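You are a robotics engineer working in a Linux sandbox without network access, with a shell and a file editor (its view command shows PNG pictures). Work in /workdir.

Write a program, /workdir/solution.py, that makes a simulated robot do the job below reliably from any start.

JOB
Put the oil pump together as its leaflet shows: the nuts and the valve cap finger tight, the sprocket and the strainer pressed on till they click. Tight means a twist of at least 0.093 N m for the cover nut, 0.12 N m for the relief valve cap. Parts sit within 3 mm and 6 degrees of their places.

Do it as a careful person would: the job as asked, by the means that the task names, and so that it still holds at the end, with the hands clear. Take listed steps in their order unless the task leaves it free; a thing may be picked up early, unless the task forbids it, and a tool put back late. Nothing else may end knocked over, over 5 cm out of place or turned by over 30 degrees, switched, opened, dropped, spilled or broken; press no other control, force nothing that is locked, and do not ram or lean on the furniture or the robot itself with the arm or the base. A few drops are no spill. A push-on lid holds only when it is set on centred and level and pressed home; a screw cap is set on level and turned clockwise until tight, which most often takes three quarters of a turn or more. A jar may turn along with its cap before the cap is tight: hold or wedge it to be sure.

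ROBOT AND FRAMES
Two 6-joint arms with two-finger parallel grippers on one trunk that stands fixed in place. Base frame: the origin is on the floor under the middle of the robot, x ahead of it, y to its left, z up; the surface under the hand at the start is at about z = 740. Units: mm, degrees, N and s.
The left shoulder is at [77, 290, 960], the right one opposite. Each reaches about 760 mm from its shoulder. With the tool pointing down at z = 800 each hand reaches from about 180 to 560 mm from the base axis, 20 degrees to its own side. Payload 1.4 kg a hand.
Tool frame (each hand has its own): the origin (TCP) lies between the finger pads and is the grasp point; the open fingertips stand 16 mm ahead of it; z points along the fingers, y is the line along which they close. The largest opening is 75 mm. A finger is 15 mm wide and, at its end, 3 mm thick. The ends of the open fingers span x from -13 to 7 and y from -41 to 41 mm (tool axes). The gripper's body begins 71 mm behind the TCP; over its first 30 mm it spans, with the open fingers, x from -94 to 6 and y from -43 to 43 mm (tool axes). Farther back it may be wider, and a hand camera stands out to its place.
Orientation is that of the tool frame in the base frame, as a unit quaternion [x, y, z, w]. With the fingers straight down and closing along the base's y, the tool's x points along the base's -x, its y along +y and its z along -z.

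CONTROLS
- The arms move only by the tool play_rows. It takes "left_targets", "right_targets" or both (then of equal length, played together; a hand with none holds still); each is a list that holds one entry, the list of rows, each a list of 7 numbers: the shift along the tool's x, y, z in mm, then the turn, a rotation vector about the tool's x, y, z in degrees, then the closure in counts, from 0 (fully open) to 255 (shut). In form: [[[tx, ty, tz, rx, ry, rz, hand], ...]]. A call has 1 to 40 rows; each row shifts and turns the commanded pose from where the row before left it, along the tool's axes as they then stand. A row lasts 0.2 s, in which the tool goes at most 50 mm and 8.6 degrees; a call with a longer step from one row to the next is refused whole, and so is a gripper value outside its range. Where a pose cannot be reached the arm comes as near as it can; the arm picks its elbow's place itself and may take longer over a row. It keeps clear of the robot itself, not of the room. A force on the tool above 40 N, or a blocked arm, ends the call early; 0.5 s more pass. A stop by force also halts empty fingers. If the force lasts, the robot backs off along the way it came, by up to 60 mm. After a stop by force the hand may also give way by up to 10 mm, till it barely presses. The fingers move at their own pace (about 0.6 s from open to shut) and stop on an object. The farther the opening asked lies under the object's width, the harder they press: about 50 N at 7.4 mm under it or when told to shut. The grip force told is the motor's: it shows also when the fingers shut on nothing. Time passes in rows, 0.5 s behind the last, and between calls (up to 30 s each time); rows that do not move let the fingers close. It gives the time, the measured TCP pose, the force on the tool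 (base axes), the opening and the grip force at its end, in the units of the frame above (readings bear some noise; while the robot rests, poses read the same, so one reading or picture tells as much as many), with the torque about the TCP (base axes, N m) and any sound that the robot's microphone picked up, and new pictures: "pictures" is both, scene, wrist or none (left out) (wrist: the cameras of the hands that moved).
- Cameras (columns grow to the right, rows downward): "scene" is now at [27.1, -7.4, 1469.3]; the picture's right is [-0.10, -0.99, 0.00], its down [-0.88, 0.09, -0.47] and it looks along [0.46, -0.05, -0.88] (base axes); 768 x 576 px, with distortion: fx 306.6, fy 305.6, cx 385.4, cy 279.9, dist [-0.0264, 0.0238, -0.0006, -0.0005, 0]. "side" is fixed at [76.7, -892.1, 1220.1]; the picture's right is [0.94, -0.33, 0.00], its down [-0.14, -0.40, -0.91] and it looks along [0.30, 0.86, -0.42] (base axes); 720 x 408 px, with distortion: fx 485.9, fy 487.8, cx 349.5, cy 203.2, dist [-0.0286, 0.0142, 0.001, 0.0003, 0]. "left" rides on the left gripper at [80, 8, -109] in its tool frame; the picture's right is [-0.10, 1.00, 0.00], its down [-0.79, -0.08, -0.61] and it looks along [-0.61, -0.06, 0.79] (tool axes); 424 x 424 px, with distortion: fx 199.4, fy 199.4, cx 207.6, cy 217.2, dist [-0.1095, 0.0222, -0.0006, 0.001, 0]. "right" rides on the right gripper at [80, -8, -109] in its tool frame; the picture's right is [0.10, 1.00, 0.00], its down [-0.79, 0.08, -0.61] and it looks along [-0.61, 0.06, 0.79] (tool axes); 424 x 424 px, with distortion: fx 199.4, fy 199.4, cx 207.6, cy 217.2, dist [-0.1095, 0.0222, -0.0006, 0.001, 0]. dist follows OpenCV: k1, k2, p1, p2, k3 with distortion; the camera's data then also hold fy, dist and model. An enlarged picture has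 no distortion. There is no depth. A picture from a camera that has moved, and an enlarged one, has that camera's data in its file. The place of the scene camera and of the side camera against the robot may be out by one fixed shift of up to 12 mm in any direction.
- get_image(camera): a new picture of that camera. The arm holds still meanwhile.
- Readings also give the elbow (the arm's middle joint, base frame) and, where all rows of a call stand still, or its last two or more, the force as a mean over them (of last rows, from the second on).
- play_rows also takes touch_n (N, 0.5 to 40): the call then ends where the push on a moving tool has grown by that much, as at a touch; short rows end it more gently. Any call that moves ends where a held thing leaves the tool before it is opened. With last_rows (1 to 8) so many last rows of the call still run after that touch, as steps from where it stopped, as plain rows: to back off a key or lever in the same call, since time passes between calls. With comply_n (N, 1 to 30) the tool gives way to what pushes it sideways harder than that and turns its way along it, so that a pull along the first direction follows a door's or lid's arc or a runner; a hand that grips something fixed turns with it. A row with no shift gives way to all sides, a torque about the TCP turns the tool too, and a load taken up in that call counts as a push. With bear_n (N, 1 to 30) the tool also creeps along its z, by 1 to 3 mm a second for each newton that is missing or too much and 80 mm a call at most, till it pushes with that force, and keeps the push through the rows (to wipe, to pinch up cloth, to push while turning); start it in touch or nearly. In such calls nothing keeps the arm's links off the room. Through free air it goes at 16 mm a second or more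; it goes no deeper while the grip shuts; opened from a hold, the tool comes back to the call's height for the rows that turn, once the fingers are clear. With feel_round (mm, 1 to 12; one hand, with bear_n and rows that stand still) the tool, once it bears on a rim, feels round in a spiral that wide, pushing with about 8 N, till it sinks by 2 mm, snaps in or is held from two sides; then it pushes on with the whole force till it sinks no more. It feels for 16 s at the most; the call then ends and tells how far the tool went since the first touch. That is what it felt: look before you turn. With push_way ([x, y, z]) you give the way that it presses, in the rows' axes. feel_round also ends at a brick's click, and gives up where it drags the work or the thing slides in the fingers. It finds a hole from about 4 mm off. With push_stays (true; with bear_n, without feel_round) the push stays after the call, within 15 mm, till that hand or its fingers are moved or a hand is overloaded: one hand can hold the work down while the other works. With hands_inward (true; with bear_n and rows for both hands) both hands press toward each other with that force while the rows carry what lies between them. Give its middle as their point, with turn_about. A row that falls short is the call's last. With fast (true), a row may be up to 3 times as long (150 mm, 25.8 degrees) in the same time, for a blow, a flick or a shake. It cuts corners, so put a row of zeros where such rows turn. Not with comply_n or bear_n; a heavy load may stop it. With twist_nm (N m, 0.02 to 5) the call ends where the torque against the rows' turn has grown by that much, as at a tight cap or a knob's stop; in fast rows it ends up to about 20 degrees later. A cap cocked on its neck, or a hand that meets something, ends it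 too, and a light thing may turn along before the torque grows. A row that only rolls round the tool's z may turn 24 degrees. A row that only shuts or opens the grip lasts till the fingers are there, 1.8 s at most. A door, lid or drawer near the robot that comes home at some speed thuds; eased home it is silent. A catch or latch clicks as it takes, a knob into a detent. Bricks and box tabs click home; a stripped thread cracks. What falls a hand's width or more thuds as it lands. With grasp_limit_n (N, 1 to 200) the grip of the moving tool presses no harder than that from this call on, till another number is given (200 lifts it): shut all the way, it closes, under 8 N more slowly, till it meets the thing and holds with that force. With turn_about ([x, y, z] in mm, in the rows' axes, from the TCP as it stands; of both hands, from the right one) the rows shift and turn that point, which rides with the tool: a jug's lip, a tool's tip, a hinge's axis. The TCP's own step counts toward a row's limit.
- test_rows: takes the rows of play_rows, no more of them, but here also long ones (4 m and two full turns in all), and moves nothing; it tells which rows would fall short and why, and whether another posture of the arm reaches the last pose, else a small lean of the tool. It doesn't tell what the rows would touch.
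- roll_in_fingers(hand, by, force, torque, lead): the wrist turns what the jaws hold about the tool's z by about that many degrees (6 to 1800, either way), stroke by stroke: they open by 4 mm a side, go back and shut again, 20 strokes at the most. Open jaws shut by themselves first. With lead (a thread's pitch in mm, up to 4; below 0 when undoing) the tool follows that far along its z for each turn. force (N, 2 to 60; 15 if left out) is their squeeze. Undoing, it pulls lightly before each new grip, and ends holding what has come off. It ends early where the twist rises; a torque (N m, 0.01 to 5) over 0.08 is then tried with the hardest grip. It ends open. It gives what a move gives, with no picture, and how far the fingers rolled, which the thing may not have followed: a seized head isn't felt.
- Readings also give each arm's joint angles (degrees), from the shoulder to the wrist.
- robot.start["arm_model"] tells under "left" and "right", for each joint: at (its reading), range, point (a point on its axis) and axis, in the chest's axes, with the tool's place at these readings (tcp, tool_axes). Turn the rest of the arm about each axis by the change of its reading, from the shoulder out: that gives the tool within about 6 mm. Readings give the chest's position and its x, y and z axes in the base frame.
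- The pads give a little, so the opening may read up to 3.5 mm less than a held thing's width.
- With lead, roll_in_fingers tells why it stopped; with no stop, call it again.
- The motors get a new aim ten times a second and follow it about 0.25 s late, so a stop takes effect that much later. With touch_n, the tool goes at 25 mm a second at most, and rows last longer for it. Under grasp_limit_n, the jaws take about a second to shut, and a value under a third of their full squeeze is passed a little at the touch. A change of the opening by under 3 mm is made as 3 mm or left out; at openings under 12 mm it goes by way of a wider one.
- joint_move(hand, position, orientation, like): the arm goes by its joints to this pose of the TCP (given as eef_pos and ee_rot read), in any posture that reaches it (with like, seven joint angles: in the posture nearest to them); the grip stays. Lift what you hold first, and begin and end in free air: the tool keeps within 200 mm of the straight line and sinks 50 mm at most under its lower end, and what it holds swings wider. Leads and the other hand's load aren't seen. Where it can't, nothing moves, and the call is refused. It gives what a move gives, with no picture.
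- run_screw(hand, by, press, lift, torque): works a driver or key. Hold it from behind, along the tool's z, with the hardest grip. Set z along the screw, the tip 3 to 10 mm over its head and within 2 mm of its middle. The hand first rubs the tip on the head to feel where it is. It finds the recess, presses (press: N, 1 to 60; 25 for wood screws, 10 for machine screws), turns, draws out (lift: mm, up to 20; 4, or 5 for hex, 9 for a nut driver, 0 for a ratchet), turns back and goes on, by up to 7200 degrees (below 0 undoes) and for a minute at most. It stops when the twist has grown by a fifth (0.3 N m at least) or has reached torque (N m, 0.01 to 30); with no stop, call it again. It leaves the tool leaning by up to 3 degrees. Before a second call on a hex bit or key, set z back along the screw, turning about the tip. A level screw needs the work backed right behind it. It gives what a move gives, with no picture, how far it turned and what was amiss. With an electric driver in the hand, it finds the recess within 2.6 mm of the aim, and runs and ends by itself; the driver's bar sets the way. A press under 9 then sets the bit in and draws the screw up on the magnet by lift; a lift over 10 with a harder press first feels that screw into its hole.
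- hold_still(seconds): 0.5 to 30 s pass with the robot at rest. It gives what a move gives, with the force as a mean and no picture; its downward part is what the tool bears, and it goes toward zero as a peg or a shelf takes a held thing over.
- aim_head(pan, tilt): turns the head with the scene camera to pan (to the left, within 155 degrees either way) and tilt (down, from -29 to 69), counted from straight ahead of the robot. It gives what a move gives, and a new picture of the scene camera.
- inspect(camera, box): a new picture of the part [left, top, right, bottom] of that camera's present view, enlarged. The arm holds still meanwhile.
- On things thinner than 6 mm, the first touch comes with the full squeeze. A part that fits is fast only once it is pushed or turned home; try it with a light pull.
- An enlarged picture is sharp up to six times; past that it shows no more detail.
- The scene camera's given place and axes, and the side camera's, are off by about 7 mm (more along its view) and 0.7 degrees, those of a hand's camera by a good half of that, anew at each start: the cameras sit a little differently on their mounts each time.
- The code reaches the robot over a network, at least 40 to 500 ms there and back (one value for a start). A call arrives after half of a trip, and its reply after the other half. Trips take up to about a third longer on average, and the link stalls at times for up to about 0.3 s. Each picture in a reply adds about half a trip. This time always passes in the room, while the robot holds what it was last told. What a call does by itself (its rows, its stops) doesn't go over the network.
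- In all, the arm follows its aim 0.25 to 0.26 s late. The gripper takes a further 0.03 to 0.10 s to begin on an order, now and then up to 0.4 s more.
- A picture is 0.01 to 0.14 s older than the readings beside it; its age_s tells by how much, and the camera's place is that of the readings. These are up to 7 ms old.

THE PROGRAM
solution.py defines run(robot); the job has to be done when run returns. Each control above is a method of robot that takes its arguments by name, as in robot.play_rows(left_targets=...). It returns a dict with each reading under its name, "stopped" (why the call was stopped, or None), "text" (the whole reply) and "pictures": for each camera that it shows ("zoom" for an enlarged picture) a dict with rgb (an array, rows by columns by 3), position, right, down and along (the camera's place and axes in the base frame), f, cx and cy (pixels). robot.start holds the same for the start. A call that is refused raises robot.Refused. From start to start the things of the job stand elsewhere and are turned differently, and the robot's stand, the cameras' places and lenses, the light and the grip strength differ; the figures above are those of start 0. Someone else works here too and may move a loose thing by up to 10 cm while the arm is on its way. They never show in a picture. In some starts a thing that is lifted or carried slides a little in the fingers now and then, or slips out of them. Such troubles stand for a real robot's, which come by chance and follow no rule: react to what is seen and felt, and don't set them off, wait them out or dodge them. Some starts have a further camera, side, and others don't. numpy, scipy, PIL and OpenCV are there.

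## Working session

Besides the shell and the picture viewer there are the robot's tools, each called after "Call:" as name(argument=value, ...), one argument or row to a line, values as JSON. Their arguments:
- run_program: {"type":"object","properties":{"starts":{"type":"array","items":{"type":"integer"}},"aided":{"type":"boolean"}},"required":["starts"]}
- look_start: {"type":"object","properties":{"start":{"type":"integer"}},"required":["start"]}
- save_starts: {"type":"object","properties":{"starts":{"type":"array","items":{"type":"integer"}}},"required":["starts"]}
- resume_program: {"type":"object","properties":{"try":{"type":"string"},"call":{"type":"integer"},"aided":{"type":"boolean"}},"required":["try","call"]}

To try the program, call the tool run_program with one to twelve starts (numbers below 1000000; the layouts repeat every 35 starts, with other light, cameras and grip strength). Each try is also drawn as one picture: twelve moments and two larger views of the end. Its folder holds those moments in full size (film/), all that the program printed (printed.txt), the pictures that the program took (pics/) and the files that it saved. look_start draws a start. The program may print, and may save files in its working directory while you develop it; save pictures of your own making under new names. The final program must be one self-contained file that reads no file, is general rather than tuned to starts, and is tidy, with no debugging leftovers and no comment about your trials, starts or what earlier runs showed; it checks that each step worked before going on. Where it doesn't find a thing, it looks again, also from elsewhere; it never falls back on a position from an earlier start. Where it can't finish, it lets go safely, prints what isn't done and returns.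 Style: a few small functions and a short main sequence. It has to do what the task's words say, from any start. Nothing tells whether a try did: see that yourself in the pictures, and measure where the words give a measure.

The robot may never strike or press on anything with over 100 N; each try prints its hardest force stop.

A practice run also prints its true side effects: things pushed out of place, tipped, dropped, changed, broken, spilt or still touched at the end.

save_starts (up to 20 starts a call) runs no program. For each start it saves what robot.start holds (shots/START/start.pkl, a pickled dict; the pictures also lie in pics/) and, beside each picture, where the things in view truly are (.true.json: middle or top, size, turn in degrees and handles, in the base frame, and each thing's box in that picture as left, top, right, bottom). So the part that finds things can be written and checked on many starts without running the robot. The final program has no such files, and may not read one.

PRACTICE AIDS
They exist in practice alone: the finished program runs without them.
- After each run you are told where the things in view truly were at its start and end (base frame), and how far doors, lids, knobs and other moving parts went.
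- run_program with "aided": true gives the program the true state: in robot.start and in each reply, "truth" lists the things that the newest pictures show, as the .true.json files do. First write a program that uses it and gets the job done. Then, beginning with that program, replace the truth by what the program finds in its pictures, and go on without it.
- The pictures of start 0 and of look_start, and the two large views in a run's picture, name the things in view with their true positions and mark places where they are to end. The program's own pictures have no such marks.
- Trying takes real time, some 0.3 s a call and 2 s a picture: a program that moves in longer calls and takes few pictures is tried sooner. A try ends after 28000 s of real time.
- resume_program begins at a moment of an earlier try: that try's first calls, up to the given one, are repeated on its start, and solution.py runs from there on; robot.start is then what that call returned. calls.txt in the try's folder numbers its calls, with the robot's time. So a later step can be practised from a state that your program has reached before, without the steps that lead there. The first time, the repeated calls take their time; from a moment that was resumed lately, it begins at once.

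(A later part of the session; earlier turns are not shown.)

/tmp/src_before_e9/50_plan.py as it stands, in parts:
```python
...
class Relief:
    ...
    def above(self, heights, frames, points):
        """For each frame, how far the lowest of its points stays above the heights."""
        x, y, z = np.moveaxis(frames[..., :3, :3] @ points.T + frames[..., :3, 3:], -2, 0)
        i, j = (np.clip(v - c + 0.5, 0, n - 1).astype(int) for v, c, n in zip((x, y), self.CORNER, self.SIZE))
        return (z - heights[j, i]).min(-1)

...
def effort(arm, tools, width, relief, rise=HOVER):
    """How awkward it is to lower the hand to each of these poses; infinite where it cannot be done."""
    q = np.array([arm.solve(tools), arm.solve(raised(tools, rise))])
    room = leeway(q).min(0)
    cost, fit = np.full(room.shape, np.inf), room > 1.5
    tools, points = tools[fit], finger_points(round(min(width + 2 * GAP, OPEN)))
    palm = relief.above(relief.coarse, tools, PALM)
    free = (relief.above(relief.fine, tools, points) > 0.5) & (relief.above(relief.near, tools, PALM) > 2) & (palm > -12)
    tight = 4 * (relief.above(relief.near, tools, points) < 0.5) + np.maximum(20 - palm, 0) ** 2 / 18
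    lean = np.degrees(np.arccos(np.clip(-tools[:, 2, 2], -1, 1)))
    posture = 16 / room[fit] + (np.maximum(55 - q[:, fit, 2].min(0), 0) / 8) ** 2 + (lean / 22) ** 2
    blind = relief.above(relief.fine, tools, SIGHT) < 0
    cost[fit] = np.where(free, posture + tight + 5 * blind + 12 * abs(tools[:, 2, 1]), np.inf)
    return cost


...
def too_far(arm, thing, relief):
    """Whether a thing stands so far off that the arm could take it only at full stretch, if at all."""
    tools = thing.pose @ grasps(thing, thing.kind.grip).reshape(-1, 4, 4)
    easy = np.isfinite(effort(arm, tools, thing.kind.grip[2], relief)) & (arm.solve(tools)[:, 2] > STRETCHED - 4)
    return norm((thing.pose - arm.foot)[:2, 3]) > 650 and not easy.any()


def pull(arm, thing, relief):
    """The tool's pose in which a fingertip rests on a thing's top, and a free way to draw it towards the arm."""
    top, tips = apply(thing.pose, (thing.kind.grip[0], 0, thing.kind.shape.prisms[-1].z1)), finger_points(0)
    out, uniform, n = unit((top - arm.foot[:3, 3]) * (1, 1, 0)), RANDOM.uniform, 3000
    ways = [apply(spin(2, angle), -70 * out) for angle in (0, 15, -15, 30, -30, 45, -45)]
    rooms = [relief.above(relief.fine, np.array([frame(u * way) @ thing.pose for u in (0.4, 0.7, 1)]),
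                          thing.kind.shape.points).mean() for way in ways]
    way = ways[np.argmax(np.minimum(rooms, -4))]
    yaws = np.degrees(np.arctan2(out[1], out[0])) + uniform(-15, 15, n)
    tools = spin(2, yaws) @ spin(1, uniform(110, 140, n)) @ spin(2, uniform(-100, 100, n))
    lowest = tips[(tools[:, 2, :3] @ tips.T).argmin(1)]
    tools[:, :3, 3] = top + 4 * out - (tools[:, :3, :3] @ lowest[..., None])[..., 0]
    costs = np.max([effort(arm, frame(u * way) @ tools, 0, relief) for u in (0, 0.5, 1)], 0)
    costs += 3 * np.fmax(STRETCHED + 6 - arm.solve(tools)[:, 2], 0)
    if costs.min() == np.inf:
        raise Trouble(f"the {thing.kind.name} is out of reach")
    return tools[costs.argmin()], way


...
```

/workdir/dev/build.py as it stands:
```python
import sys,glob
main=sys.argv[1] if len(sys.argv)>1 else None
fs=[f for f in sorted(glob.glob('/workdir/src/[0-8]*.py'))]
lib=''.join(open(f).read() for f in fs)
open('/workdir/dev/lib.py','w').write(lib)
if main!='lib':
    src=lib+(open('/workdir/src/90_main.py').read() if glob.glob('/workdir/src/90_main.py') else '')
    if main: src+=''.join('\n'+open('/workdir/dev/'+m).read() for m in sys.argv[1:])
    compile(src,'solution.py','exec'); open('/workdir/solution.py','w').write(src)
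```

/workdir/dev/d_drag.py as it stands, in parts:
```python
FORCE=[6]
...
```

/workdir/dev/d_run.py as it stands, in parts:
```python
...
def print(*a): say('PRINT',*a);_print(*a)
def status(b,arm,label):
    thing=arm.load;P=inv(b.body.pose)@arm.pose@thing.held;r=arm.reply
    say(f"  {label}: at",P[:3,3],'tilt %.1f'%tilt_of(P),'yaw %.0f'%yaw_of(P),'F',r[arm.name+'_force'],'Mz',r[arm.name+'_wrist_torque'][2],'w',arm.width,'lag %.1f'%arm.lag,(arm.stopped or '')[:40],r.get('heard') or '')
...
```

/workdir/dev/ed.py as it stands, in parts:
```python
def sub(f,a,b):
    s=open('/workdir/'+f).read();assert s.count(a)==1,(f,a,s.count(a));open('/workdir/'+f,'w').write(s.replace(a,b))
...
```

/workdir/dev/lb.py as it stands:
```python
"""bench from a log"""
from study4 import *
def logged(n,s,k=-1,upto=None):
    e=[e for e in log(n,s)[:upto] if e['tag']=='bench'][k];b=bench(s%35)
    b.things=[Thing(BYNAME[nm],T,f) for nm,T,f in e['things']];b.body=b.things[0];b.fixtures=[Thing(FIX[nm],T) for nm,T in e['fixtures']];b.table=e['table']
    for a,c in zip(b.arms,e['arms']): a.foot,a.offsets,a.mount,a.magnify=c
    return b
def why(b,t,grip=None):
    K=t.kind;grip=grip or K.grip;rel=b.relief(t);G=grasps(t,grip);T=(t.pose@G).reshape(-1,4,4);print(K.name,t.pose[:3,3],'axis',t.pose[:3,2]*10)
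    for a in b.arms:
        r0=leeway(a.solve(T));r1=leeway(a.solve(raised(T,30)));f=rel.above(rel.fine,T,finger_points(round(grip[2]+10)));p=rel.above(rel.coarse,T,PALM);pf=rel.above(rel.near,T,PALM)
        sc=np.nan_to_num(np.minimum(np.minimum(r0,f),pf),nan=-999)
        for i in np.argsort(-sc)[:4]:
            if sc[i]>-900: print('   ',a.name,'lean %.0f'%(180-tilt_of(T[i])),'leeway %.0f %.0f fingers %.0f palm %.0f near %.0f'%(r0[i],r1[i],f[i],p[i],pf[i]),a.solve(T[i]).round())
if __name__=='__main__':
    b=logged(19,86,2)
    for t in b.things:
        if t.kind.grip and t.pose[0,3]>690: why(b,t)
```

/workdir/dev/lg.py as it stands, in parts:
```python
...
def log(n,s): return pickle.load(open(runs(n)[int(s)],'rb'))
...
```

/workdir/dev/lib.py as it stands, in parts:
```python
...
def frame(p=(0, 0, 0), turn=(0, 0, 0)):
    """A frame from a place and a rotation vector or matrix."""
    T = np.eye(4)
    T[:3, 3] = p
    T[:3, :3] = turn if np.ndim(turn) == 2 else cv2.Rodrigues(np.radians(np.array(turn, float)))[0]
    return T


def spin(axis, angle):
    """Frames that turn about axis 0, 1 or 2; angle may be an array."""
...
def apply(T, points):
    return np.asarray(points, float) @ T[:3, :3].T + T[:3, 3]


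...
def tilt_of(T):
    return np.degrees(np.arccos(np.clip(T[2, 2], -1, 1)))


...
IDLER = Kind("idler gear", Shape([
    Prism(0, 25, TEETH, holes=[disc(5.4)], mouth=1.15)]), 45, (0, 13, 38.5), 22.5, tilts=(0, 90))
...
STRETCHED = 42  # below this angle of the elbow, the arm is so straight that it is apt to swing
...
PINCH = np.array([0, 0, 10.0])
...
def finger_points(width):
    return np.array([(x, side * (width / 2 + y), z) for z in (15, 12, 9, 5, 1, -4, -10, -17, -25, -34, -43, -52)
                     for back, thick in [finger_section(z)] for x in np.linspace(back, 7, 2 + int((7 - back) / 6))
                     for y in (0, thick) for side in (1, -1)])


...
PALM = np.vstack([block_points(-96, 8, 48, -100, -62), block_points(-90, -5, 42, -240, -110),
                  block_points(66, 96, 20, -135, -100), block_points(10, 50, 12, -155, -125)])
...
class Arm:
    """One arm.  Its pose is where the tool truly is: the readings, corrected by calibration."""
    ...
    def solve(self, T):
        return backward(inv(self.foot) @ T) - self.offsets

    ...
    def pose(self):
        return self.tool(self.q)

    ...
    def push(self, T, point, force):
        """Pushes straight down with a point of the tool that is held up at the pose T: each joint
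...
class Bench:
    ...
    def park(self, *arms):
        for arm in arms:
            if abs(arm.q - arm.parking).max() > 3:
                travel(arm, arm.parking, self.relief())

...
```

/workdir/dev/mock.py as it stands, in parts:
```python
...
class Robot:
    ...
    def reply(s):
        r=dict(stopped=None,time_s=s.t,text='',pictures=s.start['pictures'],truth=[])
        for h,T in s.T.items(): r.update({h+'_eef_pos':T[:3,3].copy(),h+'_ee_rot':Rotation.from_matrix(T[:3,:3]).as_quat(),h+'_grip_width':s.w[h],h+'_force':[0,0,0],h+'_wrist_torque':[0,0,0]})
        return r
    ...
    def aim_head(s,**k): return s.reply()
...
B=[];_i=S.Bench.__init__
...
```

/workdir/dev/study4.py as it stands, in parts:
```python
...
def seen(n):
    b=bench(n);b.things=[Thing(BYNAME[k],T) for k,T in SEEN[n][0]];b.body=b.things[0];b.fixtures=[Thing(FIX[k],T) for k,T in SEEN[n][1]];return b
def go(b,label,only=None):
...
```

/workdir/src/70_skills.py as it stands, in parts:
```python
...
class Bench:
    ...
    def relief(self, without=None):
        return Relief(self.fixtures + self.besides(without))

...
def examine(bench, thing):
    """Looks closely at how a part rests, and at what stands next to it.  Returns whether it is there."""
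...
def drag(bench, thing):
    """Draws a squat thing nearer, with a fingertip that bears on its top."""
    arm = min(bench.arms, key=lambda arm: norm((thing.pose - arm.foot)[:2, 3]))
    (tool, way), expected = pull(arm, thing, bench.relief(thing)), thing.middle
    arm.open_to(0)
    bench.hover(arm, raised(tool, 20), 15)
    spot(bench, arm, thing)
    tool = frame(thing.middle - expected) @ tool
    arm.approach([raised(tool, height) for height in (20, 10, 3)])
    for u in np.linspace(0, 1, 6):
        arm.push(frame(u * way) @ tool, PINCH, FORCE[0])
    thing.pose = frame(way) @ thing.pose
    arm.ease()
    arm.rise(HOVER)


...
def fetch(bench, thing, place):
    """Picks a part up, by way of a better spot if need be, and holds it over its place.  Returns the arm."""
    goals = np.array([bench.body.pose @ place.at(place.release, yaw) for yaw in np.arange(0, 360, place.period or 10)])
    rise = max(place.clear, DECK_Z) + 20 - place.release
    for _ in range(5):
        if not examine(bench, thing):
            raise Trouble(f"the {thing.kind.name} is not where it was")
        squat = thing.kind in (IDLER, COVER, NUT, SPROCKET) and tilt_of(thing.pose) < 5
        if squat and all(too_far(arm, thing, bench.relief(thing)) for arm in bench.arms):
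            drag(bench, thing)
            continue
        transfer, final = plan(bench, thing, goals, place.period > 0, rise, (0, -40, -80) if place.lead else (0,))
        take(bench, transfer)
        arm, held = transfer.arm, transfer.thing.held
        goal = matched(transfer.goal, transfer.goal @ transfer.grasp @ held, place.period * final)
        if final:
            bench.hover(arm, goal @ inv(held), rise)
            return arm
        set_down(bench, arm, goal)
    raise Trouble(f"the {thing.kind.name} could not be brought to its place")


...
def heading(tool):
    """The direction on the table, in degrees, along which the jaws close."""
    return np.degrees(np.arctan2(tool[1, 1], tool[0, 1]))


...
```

```bash
cd /workdir/dev; export OPENBLAS_NUM_THREADS=1; tail -8 study4.py; cat > t.py <<'E'
from study4 import *
for l in range(35): go(seen(l),l)
E
(time python3 t.py > /tmp/plans_before.txt) 2>&1 | grep real
python3 - <<'E'
from ed import *
sub('src/50_plan.py','''    palm = relief.above(relief.coarse, tools, PALM)
    free = (relief.above(relief.fine, tools, points) > 0.5) & (relief.above(relief.near, tools, PALM) > 2) & (palm > -12)
''','''    palm, swept = relief.above(relief.coarse, tools, PALM), np.vstack([points, finger_points(round(width))])
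    free = (relief.above(relief.fine, tools, swept) > 0.5) & (relief.above(relief.near, tools, PALM) > 2) & (palm > -12)
''')
sub('src/50_plan.py','''(arm.solve(tools)[:, 2] > STRETCHED - 4)''','''(arm.solve(tools)[:, 2] > STRETCHED + 5)''')
sub('src/50_plan.py','''    ways = [apply(spin(2, angle), -70 * out) for angle in (0, 15, -15, 30, -30, 45, -45)]
    rooms = [relief.above(relief.fine, np.array([frame(u * way) @ thing.pose for u in (0.4, 0.7, 1)]),
''','''    ways = [apply(spin(2, angle), -28 * out) for angle in (0, 15, -15, 30, -30, 45, -45)]
    rooms = [relief.above(relief.fine, np.array([frame(u * way) @ thing.pose for u in (0.5, 1, 1.5)]),
''')
sub('src/70_skills.py','''    for u in np.linspace(0, 1, 6):
        arm.push(frame(u * way) @ tool, PINCH, FORCE[0])
    thing.pose = frame(way) @ thing.pose
''','''    for u in np.linspace(0, 1, 4):
        arm.push(frame(u * way) @ tool, PINCH, 3.5)
    thing.pose = frame(way / 2) @ thing.pose
''')
sub('src/70_skills.py','''"""Draws a squat thing nearer, with a fingertip that bears on its top."""''','''"""Draws a squat thing a little nearer, with a fingertip that bears on the rim of its hole."""''')
sub('src/70_skills.py','''    for _ in range(5):
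        if not examine(bench, thing):''','''    for _ in range(6):
        if not examine(bench, thing):''')
E
python3 build.py lib; (time python3 t.py > /tmp/plans_after.txt) 2>&1 | grep real; diff /tmp/plans_before.txt /tmp/plans_after.txt | cut -c1-220
```

```text
            except Trouble: r+='/NO'
        out.append(r)
    print(label,b.body.pose[:2,3].round(),' '.join(out),flush=True)
if __name__=='__main__':
    for n in list(map(int,sys.argv[2:])) or range(35):
        if sys.argv[1]=='a': go(seen(n) if n in SEEN else bench(n),f"{n}{'s'*(n in SEEN)}")
        elif n not in SEEN:
            for az in (90,180,270): go(bench(n,az),f'{n}+{az}',lambda t:tilt_of(t.pose)>5)
real	0m4.604s
real	0m4.720s
3c3
< 2 [557.  30.] <driv108>108 g15 r0 58><driv108>108 g65 r0 24>15 6 15 7/60 <nut0>0 g4.5 r0 15>6/60 14/120 5 5 5/120 5 8
---
> 2 [557.  30.] <driv108>108 g15 r0 58><driv108>108 g65 r0 24>15 8 15 7/60 <nut0>0 g4.5 r0 15>6/60 14/120 5 5 5/120 5 8
```

```bash
cd /workdir/dev; export OPENBLAS_NUM_THREADS=1; cat > d_drag.py <<'E'
_drag=drag
def where(robot): return [np.round(t['centre']) for t in robot.aim_head(pan=0,tilt=60).get('truth') or [] if t['name'] in('idler gear','gear board')]
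def drag(b,t):
    _drag(b,t);b.park(*b.arms);_print('dragged',where(b.robot))
_leaflet=leaflet
def leaflet(): return _leaflet()[:2]
E
python3 build.py d_log.py d_run.py d_drag.py
```

```text
(no output)
```

Call:
run_program(
  starts=[191,226,296,401],
  aided=true,
)

```text
start 191: the program ran to its end; ended at 899 s after 387 calls; force stops 0; side effects: none; picture: runs/031_start191/film.png
truly, at the start (base frame, mm): oil pump body middle [514.0, -159.0, 776.0], turned -4.0 degrees; drive gear middle [521.0, -19.0, 782.0], turned -15.0 degrees; idler gear middle [723.0, 96.0, 753.0], turned 5.0 degrees; pump cover middle [475.0, 242.0, 755.0], turned -31.0 degrees; relief plunger middle [508.0, -482.0, 751.0], turned 165.0 degrees; relief spring middle [704.0, -167.0, 754.0], turned -102.0 degrees; cover nut middle [639.0, -61.0, 746.0], turned -9.0 degrees; cover nut middle [732.0, -287.0, 746.0], turned -127.0 degrees; cover nut middle [492.0, -304.0, 746.0], turned 171.0 degrees; drive sprocket middle [429.0, 25.0, 750.0], turned 2.0 degrees; relief valve cap middle [570.0, -356.0, 749.0], turned -45.0 degrees; pickup strainer middle [408.0, -343.0, 757.0], turned -126.0 degrees; brake pad box right front ear middle [26.0, -667.0, 741.0], turned to -0.0 degrees (shut 90.0, open 0.0); brake pad box inner wall middle [74.0, -780.0, 741.0], turned to 0.0 degrees (shut 90.0, open 0.0); brake pad box wall top middle [49.0, -780.0, 741.0], turned to -0.0 degrees (shut 90.0, open 0.0); valve board middle [627.0, -370.0, 752.0], turned -90.0 degrees
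truly, at the end (base frame, mm): oil pump body middle [514.0, -159.0, 776.0], turned -4.0 degrees; drive gear middle [498.0, -158.0, 798.0], turned -30.0 degrees; idler gear middle [530.0, -160.0, 779.0], turned 0.0 degrees; pump cover middle [475.0, 242.0, 755.0], turned -31.0 degrees; relief plunger middle [508.0, -482.0, 751.0], turned 165.0 degrees; relief spring middle [704.0, -167.0, 754.0], turned -102.0 degrees; cover nut middle [639.0, -61.0, 746.0], turned -9.0 degrees; cover nut middle [732.0, -287.0, 746.0], turned -127.0 degrees; cover nut middle [492.0, -304.0, 746.0], turned 171.0 degrees; drive sprocket middle [429.0, 25.0, 750.0], turned 2.0 degrees; relief valve cap middle [570.0, -356.0, 749.0], turned -45.0 degrees; pickup strainer middle [408.0, -343.0, 757.0], turned -126.0 degrees; brake pad box right front ear middle [26.0, -667.0, 741.0], turned to -0.0 degrees (shut 90.0, open 0.0)
truly, parts that move: brake pad box right front ear turns from 90 (shut) to 0 (open) degrees: -0 at the start, -0 to -0 on the way, -0 at the end; brake pad box inner wall turns from 90 (shut) to 0 (open) degrees: 0 at the start, 0 to 0 on the way, 0 at the end; brake pad box wall top turns from 90 (shut) to 0 (open) degrees: -0 at the start, -0 to -0 on the way, -0 at the end; brake pad box right side turns from 90 (shut) to 0 (open) degrees: 0 at the start, 0 to 0 on the way, 0 at the end
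dragged [array([722.,  96., 753.])]
dragged [array([721.,  96., 753.])]
dragged [array([720.,  96., 753.])]
dragged [array([716.,  95., 753.])]
dragged [array([714.,  95., 753.])]
dragged [array([713.,  95., 753.])]
Attempt 1 at the idler gear: the idler gear could not be brought to its place.
dragged [array([713.,  95., 753.])]
dragged [array([710.,  94., 753.])]
dragged [array([710.,  94., 753.])]
dragged [array([707.,  94., 753.])]
dragged [array([692.,  91., 753.])]
dragged [array([682.,  88., 753.])]
Attempt 2 at the idler gear: the idler gear could not be brought to its place.
dragged [array([670.,  86., 753.])]
The oil pump is assembled.
END 11 parts, worst 406.2 mm pump cover; tilts [('pickup strainer', 74)]
MB 324 cpu 115 calls 276 looks 63

start 226: the program ran to its end; ended at 1013 s after 451 calls; force stops 0; side effects: none; picture: runs/031_start226/film.png
truly, at the start (base frame, mm): oil pump body middle [514.0, -159.0, 776.0], turned -4.0 degrees; drive gear middle [521.0, -19.0, 782.0], turned -15.0 degrees; idler gear middle [723.0, 96.0, 753.0], turned 5.0 degrees; pump cover middle [475.0, 242.0, 755.0], turned -31.0 degrees; relief plunger middle [508.0, -482.0, 751.0], turned 165.0 degrees; relief spring middle [704.0, -167.0, 754.0], turned -102.0 degrees; cover nut middle [639.0, -61.0, 746.0], turned -9.0 degrees; cover nut middle [732.0, -287.0, 746.0], turned -127.0 degrees; cover nut middle [492.0, -304.0, 746.0], turned 171.0 degrees; drive sprocket middle [429.0, 25.0, 750.0], turned 2.0 degrees; relief valve cap middle [570.0, -356.0, 749.0], turned -45.0 degrees; pickup strainer middle [408.0, -343.0, 757.0], turned -126.0 degrees; brake pad box right front ear middle [26.0, -667.0, 741.0], turned to -0.0 degrees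 (shut 90.0, open 0.0); brake pad box inner wall middle [74.0, -780.0, 741.0], turned to 0.0 degrees (shut 90.0, open 0.0); brake pad box wall top middle [49.0, -780.0, 741.0], turned to -0.0 degrees (shut 90.0, open 0.0); valve board middle [627.0, -370.0, 752.0], turned -90.0 degrees
truly, at the end (base frame, mm): oil pump body middle [514.0, -159.0, 776.0], turned -4.0 degrees; drive gear middle [498.0, -158.0, 798.0], turned -28.0 degrees; idler gear middle [530.0, -160.0, 779.0], turned 1.0 degrees; pump cover middle [475.0, 242.0, 755.0], turned -31.0 degrees; relief plunger middle [508.0, -482.0, 751.0], turned 165.0 degrees; relief spring middle [704.0, -167.0, 754.0], turned -102.0 degrees; cover nut middle [639.0, -61.0, 746.0], turned -9.0 degrees; cover nut middle [732.0, -287.0, 746.0], turned -127.0 degrees; cover nut middle [492.0, -304.0, 746.0], turned 171.0 degrees; drive sprocket middle [429.0, 25.0, 750.0], turned 2.0 degrees; relief valve cap middle [570.0, -356.0, 749.0], turned -45.0 degrees; pickup strainer middle [408.0, -343.0, 757.0], turned -126.0 degrees; brake pad box right front ear middle [26.0, -667.0, 741.0], turned to -0.0 degrees (shut 90.0, open 0.0)
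truly, parts that move: brake pad box right front ear turns from 90 (shut) to 0 (open) degrees: -0 at the start, -0 to -0 on the way, -0 at the end; brake pad box inner wall turns from 90 (shut) to 0 (open) degrees: 0 at the start, 0 to 0 on the way, 0 at the end; brake pad box wall top turns from 90 (shut) to 0 (open) degrees: -0 at the start, -0 to -0 on the way, -0 at the end; brake pad box right side turns from 90 (shut) to 0 (open) degrees: 0 at the start, 0 to 0 on the way, 0 at the end; brake pad box right back ear turns from 90 (shut) to 0 (open) degrees: 0 at the start, 0 to 0 on the way, 0 at the end
dragged [array([721.,  96., 753.])]
dragged [array([720.,  97., 753.])]
dragged [array([719.,  97., 753.])]
dragged [array([717.,  98., 753.])]
dragged [array([716.,  98., 753.])]
dragged [array([716.,  98., 753.])]
Attempt 1 at the idler gear: the idler gear could not be brought to its place.
dragged [array([715.,  98., 753.])]
dragged [array([714.,  98., 753.])]
dragged [array([713.,  98., 753.])]
dragged [array([713.,  99., 753.])]
dragged [array([712.,  99., 753.])]
dragged [array([711.,  98., 753.])]
Attempt 2 at the idler gear: the idler gear could not be brought to its place.
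dragged [array([707.,  98., 753.])]
dragged [array([707.,  98., 753.])]
dragged [array([693.,  93., 753.])]
dragged [array([680.,  89., 753.])]
dragged [array([668.,  87., 753.])]
The oil pump is assembled.
END 11 parts, worst 406.2 mm pump cover; tilts [('pickup strainer', 74)]
MB 277 cpu 120 calls 328 looks 71

start 296: the program ran to its end; ended at 549 s after 253 calls; force stops 0; side effects: none; picture: runs/031_start296/film.png
truly, at the start (base frame, mm): oil pump body middle [514.0, -159.0, 776.0], turned -4.0 degrees; drive gear middle [521.0, -19.0, 782.0], turned -15.0 degrees; idler gear middle [723.0, 96.0, 753.0], turned 5.0 degrees; pump cover middle [475.0, 242.0, 755.0], turned -31.0 degrees; relief plunger middle [508.0, -482.0, 751.0], turned 165.0 degrees; relief spring middle [704.0, -167.0, 754.0], turned -102.0 degrees; cover nut middle [639.0, -61.0, 746.0], turned -9.0 degrees; cover nut middle [732.0, -287.0, 746.0], turned -127.0 degrees; cover nut middle [492.0, -304.0, 746.0], turned 171.0 degrees; drive sprocket middle [429.0, 25.0, 750.0], turned 2.0 degrees; relief valve cap middle [570.0, -356.0, 749.0], turned -45.0 degrees; pickup strainer middle [408.0, -343.0, 757.0], turned -126.0 degrees; brake pad box right front ear middle [26.0, -667.0, 741.0], turned to -0.0 degrees (shut 90.0, open 0.0); gear board middle [637.0, 210.0, 749.0], turned -90.0 degrees; brake pad box inner wall middle [74.0, -780.0, 741.0], turned to 0.0 degrees (shut 90.0, open 0.0); brake pad box wall top middle [49.0, -780.0, 741.0], turned to -0.0 degrees (shut 90.0, open 0.0)
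truly, at the end (base frame, mm): oil pump body middle [514.0, -159.0, 776.0], turned -4.0 degrees; drive gear middle [498.0, -158.0, 798.0], turned -30.0 degrees; idler gear middle [530.0, -160.0, 779.0], turned 0.0 degrees; pump cover middle [475.0, 242.0, 755.0], turned -31.0 degrees; relief plunger middle [508.0, -482.0, 751.0], turned 165.0 degrees; relief spring middle [704.0, -167.0, 754.0], turned -102.0 degrees; cover nut middle [639.0, -61.0, 746.0], turned -9.0 degrees; cover nut middle [732.0, -287.0, 746.0], turned -127.0 degrees; cover nut middle [492.0, -304.0, 746.0], turned 171.0 degrees; drive sprocket middle [429.0, 25.0, 750.0], turned 2.0 degrees; relief valve cap middle [570.0, -356.0, 749.0], turned -45.0 degrees; pickup strainer middle [408.0, -343.0, 757.0], turned -126.0 degrees; brake pad box right front ear middle [26.0, -667.0, 741.0], turned to -0.0 degrees (shut 90.0, open 0.0)
truly, parts that move: brake pad box right front ear turns from 90 (shut) to 0 (open) degrees: -0 at the start, -0 to -0 on the way, -0 at the end; brake pad box inner wall turns from 90 (shut) to 0 (open) degrees: 0 at the start, 0 to 0 on the way, 0 at the end; brake pad box wall top turns from 90 (shut) to 0 (open) degrees: -0 at the start, -0 to -0 on the way, -0 at the end; brake pad box right side turns from 90 (shut) to 0 (open) degrees: 0 at the start, 0 to 0 on the way, 0 at the end
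dragged [array([717.,  98., 753.])]
dragged [array([700., 104., 753.])]
dragged [array([691., 113., 753.])]
dragged [array([679., 109., 753.])]
dragged [array([665., 103., 753.])]
dragged [array([654., 103., 753.])]
Attempt 1 at the idler gear: the idler gear could not be brought to its place.
The oil pump is assembled.
END 11 parts, worst 406.2 mm pump cover; tilts [('pickup strainer', 74)]
MB 322 cpu 73 calls 176 looks 48

start 401: the program ran to its end; ended at 529 s after 247 calls; force stops 0; side effects: none; picture: runs/031_start401/film.png
truly, at the start (base frame, mm): oil pump body middle [514.0, -159.0, 776.0], turned -4.0 degrees; drive gear middle [521.0, -19.0, 782.0], turned -15.0 degrees; idler gear middle [723.0, 96.0, 753.0], turned 5.0 degrees; pump cover middle [475.0, 242.0, 755.0], turned -31.0 degrees; relief plunger middle [508.0, -482.0, 751.0], turned 165.0 degrees; relief spring middle [704.0, -167.0, 754.0], turned -102.0 degrees; cover nut middle [639.0, -61.0, 746.0], turned -9.0 degrees; cover nut middle [732.0, -287.0, 746.0], turned -127.0 degrees; cover nut middle [492.0, -304.0, 746.0], turned 171.0 degrees; drive sprocket middle [429.0, 25.0, 750.0], turned 2.0 degrees; relief valve cap middle [570.0, -356.0, 749.0], turned -45.0 degrees; pickup strainer middle [408.0, -343.0, 757.0], turned -126.0 degrees; brake pad box right front ear middle [26.0, -667.0, 741.0], turned to -0.0 degrees (shut 90.0, open 0.0); gear board middle [637.0, 210.0, 749.0], turned -90.0 degrees; brake pad box inner wall middle [74.0, -780.0, 741.0], turned to 0.0 degrees (shut 90.0, open 0.0); valve board middle [627.0, -370.0, 752.0], turned -90.0 degrees
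truly, at the end (base frame, mm): oil pump body middle [514.0, -159.0, 776.0], turned -4.0 degrees; drive gear middle [498.0, -158.0, 798.0], turned -28.0 degrees; idler gear middle [530.0, -160.0, 779.0], turned -3.0 degrees; pump cover middle [475.0, 242.0, 755.0], turned -31.0 degrees; relief plunger middle [508.0, -482.0, 751.0], turned 165.0 degrees; relief spring middle [704.0, -167.0, 754.0], turned -102.0 degrees; cover nut middle [639.0, -61.0, 746.0], turned -9.0 degrees; cover nut middle [732.0, -287.0, 746.0], turned -127.0 degrees; cover nut middle [492.0, -304.0, 746.0], turned 171.0 degrees; drive sprocket middle [429.0, 25.0, 750.0], turned 2.0 degrees; relief valve cap middle [570.0, -356.0, 749.0], turned -45.0 degrees; pickup strainer middle [408.0, -343.0, 757.0], turned -126.0 degrees; brake pad box right front ear middle [26.0, -667.0, 741.0], turned to -0.0 degrees (shut 90.0, open 0.0)
truly, parts that move: brake pad box right front ear turns from 90 (shut) to 0 (open) degrees: -0 at the start, -0 to -0 on the way, -0 at the end; brake pad box inner wall turns from 90 (shut) to 0 (open) degrees: 0 at the start, 0 to 0 on the way, 0 at the end; brake pad box right side turns from 90 (shut) to 0 (open) degrees: 0 at the start, 0 to 0 on the way, 0 at the end
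dragged [array([710., 104., 753.])]
dragged [array([698., 102., 753.])]
dragged [array([686.,  97., 753.])]
dragged [array([676.,  97., 753.])]
dragged [array([663.,  94., 753.])]
dragged [array([652.,  92., 753.])]
Attempt 1 at the idler gear: the idler gear could not be brought to its place.
The oil pump is assembled.
END 11 parts, worst 406.2 mm pump cover; tilts [('pickup strainer', 74)]
MB 326 cpu 73 calls 170 looks 48
```

```bash
cd /workdir/dev; export OPENBLAS_NUM_THREADS=1; cat > t.py <<'E'
from lb import *
tips=finger_points(0)
for s in (226,191,401):
    L=log(31,s);print('==',s);G=None;row=[]
    for i,e in enumerate(L):
        if e['tag']=='look' and e['by'][-1]=='spot' and 'drag' in e['by']:
            if row: print(*row)
            G=e['fits'][0][3];row=[i,'%.2f'%e['fits'][0][2],'z%.0f'%G[2,3]];first=True
        if e['tag']=='move' and 'drag' in e['by'] and G is not None and 'push' in e['by'] and 'aim' in e:
            P=apply(e['pose'],tips);low=P[P[:,2].argmin()]
            if first: row+=['roll %.0f lean %.0f el %.0f xz %.2f'%(e['q'][5],180-tilt_of(e['pose']),e['q'][2],e['pose'][2,0]),'palm %.0f'%(apply(e['pose'],PALM)[:,2].min()-740)];first=False
            row+=[(low-apply(G,(0,0,25))).round().astype(int),'%.0f'%e['F'][2]]
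    print(*row)
E
python3 t.py | cut -c1-200
```

```text
== 226
99 0.43 z742 roll 91 lean 57 el 51 xz -0.03 palm 27 [ 2  1 -3] 4 [-3  2 -3] 3 [-12   4  -3] 3 [-28  10 -17] 1
118 0.48 z741 roll 89 lean 58 el 52 xz -0.03 palm 26 [ 3  0 -2] 4 [-5  2 -2] 2 [-14   5  -2] 3 [-28  11 -16] 1
137 0.48 z741 roll -93 lean 56 el 49 xz -0.07 palm 30 [ 3  0 -2] 3 [-4  2 -2] 2 [-13   4  -2] 3 [-30   9 -17] 2
156 0.48 z741 roll -95 lean 57 el 53 xz -0.04 palm 29 [ 1 -1 -2] 4 [-5  2 -2] 2 [-15   4  -2] 3 [-30   9 -17] 1
175 0.46 z741 roll 97 lean 56 el 52 xz 0.00 palm 30 [ 2  0 -2] 3 [-3  1 -2] 2 [-13   4  -2] 2 [-24  19 -16] 3
194 0.49 z741 roll 93 lean 54 el 50 xz -0.05 palm 33 [ 2 -1 -2] 3 [-4  1 -2] 2 [-14   4  -2] 4 [-29   9 -15] 2
222 0.47 z741 roll 91 lean 54 el 51 xz -0.03 palm 33 [ 1 -1 -2] 3 [-3 -2 -2] 2 [-11  -4  -2] 4 [-31  -9 -24] 1
241 0.47 z741 roll 91 lean 55 el 52 xz -0.03 palm 32 [ 2 -2 -2] 3 [-4  0 -2] 2 [-13   4  -2] 3 [-28   9 -15] 2
260 0.48 z741 roll -96 lean 54 el 50 xz -0.04 palm 34 [ 3 -1 -1] 4 [-4  0 -2] 2 [-13   3  -2] 3 [-30   4 -16] 2
279 0.50 z741 roll -96 lean 53 el 50 xz -0.03 palm 35 [ 2 -1 -2] 4 [-4 -1 -2] 3 [-13   1  -2] 3 [-30   4 -16] 2
298 0.50 z741 roll 95 lean 53 el 51 xz -0.00 palm 35 [ 2 -1 -2] 4 [-5  0 -2] 2 [-14   1  -2] 2 [-30   4 -13] 2
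317 0.49 z741 roll 92 lean 53 el 52 xz -0.02 palm 34 [ 2 -2 -2] 3 [-3 -4 -1] 3 [-10  -5  -2] 2 [-25  -6 -17] 1
350 0.47 z741 roll -93 lean 53 el 50 xz -0.05 palm 35 [ 3 -1 -2] 4 [-2 -3 -2] 2 [-9 -4 -2] 2 [-16  -6  -2] 2
369 0.52 z741 roll 93 lean 51 el 52 xz -0.02 palm 37 [ 2 -1 -2] 3 [-2 -4 -2] 4 [-10  -6  -2] 3 [-31  -8 -24] 1
388 0.48 z742 roll -51 lean 58 el 50 xz -0.64 palm 15 [-1  0 -6] 4 [-3  0 -6] 2 [-10  -1  -6] 3 [-18  -5  -6] 2
407 0.49 z742 roll -32 lean 56 el 50 xz -0.74 palm 13 [ 0  1 -6] 3 [-2  0 -6] 3 [-10  -1  -6] 2 [-18  -3  -5] 2
426 0.50 z742 roll 4 lean 54 el 50 xz -0.81 palm 16 [-1  0 -6] 4 [-3 -1 -6] 2 [-12  -6  -6] 2 [-19  -8  -5] 2
== 191
99 0.55 z740 roll 90 lean 58 el 51 xz -0.03 palm 26 [ 2  0 -2] 3 [-3 -2 -2] 4 [-10  -3  -2] 2 [-27  -6 -20] 1
118 0.49 z741 roll 89 lean 58 el 52 xz -0.03 palm 26 [ 2  0 -2] 4 [-3 -2 -2] 2 [-10  -3  -2] 3 [-29 -10 -22] 2
137 0.50 z740 roll -99 lean 57 el 52 xz -0.01 palm 28 [ 2 -2 -2] 3 [-3 -5 -2] 3 [-11  -8  -2] 3 [-18  -8  -2] 2
156 0.50 z740 roll -96 lean 57 el 52 xz -0.04 palm 28 [ 1  0 -2] 4 [-3 -2 -2] 2 [-10  -3  -2] 3 [-18  -7  -2] 2
175 0.56 z741 roll 94 lean 53 el 50 xz -0.02 palm 33 [ 2  0 -2] 5 [-2 -2 -2] 2 [-10  -3  -2] 2 [-31  -9 -21] 2
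194 0.54 z740 roll 93 lean 54 el 51 xz -0.05 palm 33 [ 1  0 -2] 4 [-3 -3 -1] 2 [-10  -4  -1] 2 [-31 -10 -22] 2
222 0.54 z741 roll 90 lean 54 el 51 xz -0.03 palm 32 [ 2 -1 -2] 4 [-3 -3 -2] 3 [-9 -4 -2] 3 [-32 -10 -26] 1
241 0.50 z740 roll -96 lean 54 el 52 xz -0.06 palm 33 [ 1  0 -2] 4 [-3 -2 -2] 2 [-9 -3 -2] 3 [-17  -6  -2] 2
260 0.54 z740 roll 92 lean 53 el 51 xz -0.04 palm 35 [ 3  0 -2] 4 [-2 -5 -1] 2 [-9 -6 -1] 2 [-33 -10 -25] 2
279 0.47 z740 roll -94 lean 52 el 50 xz -0.07 palm 35 [ 3 -1 -2] 4 [-3 -3 -2] 2 [-9 -4 -2] 2 [-17  -7  -2] 3
299 0.54 z741 roll -48 lean 58 el 49 xz -0.62 palm 17 [-1  1 -6] 4 [-4 -1 -6] 2 [-12  -2  -6] 3 [-19  -4  -6] 1
319 0.52 z741 roll 2 lean 56 el 47 xz -0.83 palm 11 [ 0  0 -6] 4 [-3 -2 -6] 2 [-10  -2  -5] 3 [-18 -10  -4] 2
352 0.50 z742 roll -4 lean 54 el 49 xz -0.81 palm 16 [ 1  1 -6] 3 [-4 -1 -6] 2 [-10  -2  -6] 2 [-17  -4  -5] 2
== 401
100 0.56 z740 roll -55 lean 63 el 50 xz -0.60 palm 7 [-1  0 -5] 4 [-4  4 -5] 3 [-11   8  -5] 2 [-17  13  -5] 3
119 0.52 z740 roll -52 lean 57 el 49 xz -0.60 palm 18 [ 0  0 -6] 3 [-5 -2 -7] 4 [-10  -3  -6] 3 [-18  -5  -5] 2
139 0.43 z742 roll -8 lean 57 el 48 xz -0.84 palm 9 [-1 -5 -6] 3 [-3 -6 -5] 2 [-10  -7  -5] 2 [-17 -10  -4] 3
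158 0.48 z741 roll -4 lean 54 el 49 xz -0.81 palm 16 [-1  0 -6] 3 [-3 -2 -6] 3 [-10  -4  -5] 1 [-17  -5  -4] 2
178 0.49 z740 roll -5 lean 53 el 52 xz -0.79 palm 18 [-1  0 -6] 3 [-4 -1 -6] 2 [-11  -2  -6] 2 [-19 -11  -5] 2
198 0.53 z740 roll -1 lean 50 el 56 xz -0.77 palm 24 [-2 -1 -6] 4 [-4 -3 -6] 1 [-11  -3  -6] 2 [-18  -6  -5] 2
```

```bash
cd /workdir/dev; export OPENBLAS_NUM_THREADS=1; python3 - <<'E'
from ed import *
sub('src/50_plan.py','''    costs += 3 * np.fmax(STRETCHED + 6 - arm.solve(tools)[:, 2], 0)
''','''    costs += 3 * np.fmax(STRETCHED + 6 - arm.solve(tools)[:, 2], 0) + 60 * (abs(tools[:, 2, 0]) < 0.5)
''')
sub('src/50_plan.py','''"""The tool's pose in which a fingertip rests on a thing's top, and a free way to draw it towards the arm."""''','''"""The tool's pose in which a fingertip's corner dips into a thing's top, and a free way towards the arm."""''')
sub('src/70_skills.py','''    for _ in range(6):
        if not examine(bench, thing):''','''    for _ in range(9):
        if not examine(bench, thing):''')
E
python3 build.py lib; cat > t.py <<'E'
from lb import *
for n,s in ((31,226),(31,191),(31,296),(31,401),(30,261),(30,436)):
    b=logged(n,s,-1,100 if n==31 else 58);t=[t for t in b.things if t.kind is IDLER][0];a=b.arms[0];rel=b.relief(t)
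    for k in range(2):
        T,way=pull(a,t,rel);print(s,t.pose[:2,3],a.solve(T).round(),'lean %.0f xz %.2f'%(180-tilt_of(T),T[2,0]),way,'palm',rel.above(rel.near,np.array([T,frame(way)@T]),PALM),rel.above(rel.coarse,np.array([T,frame(way)@T]),PALM))
E
python3 t.py
```

```text
226 [727.8  85.3] [-16.  79.  49.  -6. -11. -60.] lean 65 xz -0.54 [-26.7   8.3   0. ] palm [8.8 8.8] [8.8 8.8]
226 [727.8  85.3] [-15.  80.  49.  -7.  -7. -53.] lean 65 xz -0.60 [-26.7   8.3   0. ] palm [9.7 9.7] [9.7 9.7]
191 [730.1 118.1] [-16.  80.  48.  -7. -10. -55.] lean 66 xz -0.61 [-24.5 -13.6   0. ] palm [7.6 7.6] [7.6 7.6]
191 [730.1 118.1] [-15.  80.  48.  -5.  -9. -60.] lean 64 xz -0.54 [-24.5 -13.6   0. ] palm [8. 8.] [8. 8.]
296 [722.2 107.7] [-17.  80.  47.  -4. -13. -56.] lean 64 xz -0.60 [-27.    7.6   0. ] palm [12.2 12.2] [12.2 12.2]
296 [722.2 107.7] [-16.  80.  47.  -4. -11. -60.] lean 63 xz -0.53 [-27.    7.6   0. ] palm [10.9 10.9] [10.9 10.9]
401 [730.4  84.1] [-16.  79.  49.  -6. -11. -56.] lean 65 xz -0.58 [-19.   20.6   0. ] palm [8.8 8.8] [8.8 8.8]
401 [730.4  84.1] [-15.  79.  48.  -5.  -6. -57.] lean 64 xz -0.55 [-19.   20.6   0. ] palm [9. 9.] [9. 9.]
261 [731.2  92.9] [-15.  80.  47.  -6.  -7. -53.] lean 65 xz -0.61 [-19.2  20.4   0. ] palm [9.3 9.3] [9.3 9.3]
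261 [731.2  92.9] [-15.  80.  47.  -6.  -5. -53.] lean 65 xz -0.60 [-19.2  20.4   0. ] palm [9.5 9.5] [9.5 9.5]
436 [709.6  79.6] [-16.  79.  49.  -6. -12. -60.] lean 64 xz -0.56 [-19.1  20.5   0. ] palm [9.1 9.1] [9.1 9.1]
436 [709.6  79.6] [-16.  79.  48.  -5. -12. -62.] lean 64 xz -0.52 [-19.1  20.5   0. ] palm [8.9 8.9] [8.9 8.9]
```

```bash
cd /workdir/dev; export OPENBLAS_NUM_THREADS=1; sed -i '/^ *status(/d' ../src/70_skills.py; grep -n "status\|B\[0\]\|FORCE" ../src/*.py; cat >> d_run.py <<'E'
_feed=feed
def feed(arm,goal,*a):
    m=_feed(arm,goal,*a);status(B[0],arm,f'fed {m}');return m
_push=Arm.push
def push(arm,T,p,f):
    _push(arm,T,p,f)
    if arm.load: status(B[0],arm,f'push {f}')
Arm.push=push
_swing=Arm.swing
def swing(arm,axis,angle,*a,**k):
    h=heading(arm.pose);m=arm.reply[arm.name+'_wrist_torque'][2];_swing(arm,axis,angle,*a,**k)
    if arm.load: status(B[0],arm,'stroke %.0f of %.0f Mz0 %.2f'%((h-heading(arm.pose)+20)%360-20,-angle,m))
Arm.swing=swing
E
ls ../runs/031_start401; python3 build.py d_log.py d_run.py; (time timeout 500 python3 mock.py 16) 2>&1 | tail -8 | cut -c1-200
```

```text
calls.txt
film
film.png
log.pkl
pics
printed.txt
solution.py
Attempt 1 at the nut: the nut is not home.
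The oil pump is assembled.
MB 275 cpu 53 calls 645 looks 203
start 16 time 1618 looks 203

real	0m51.756s
user	0m52.952s
sys	0m0.267s
```

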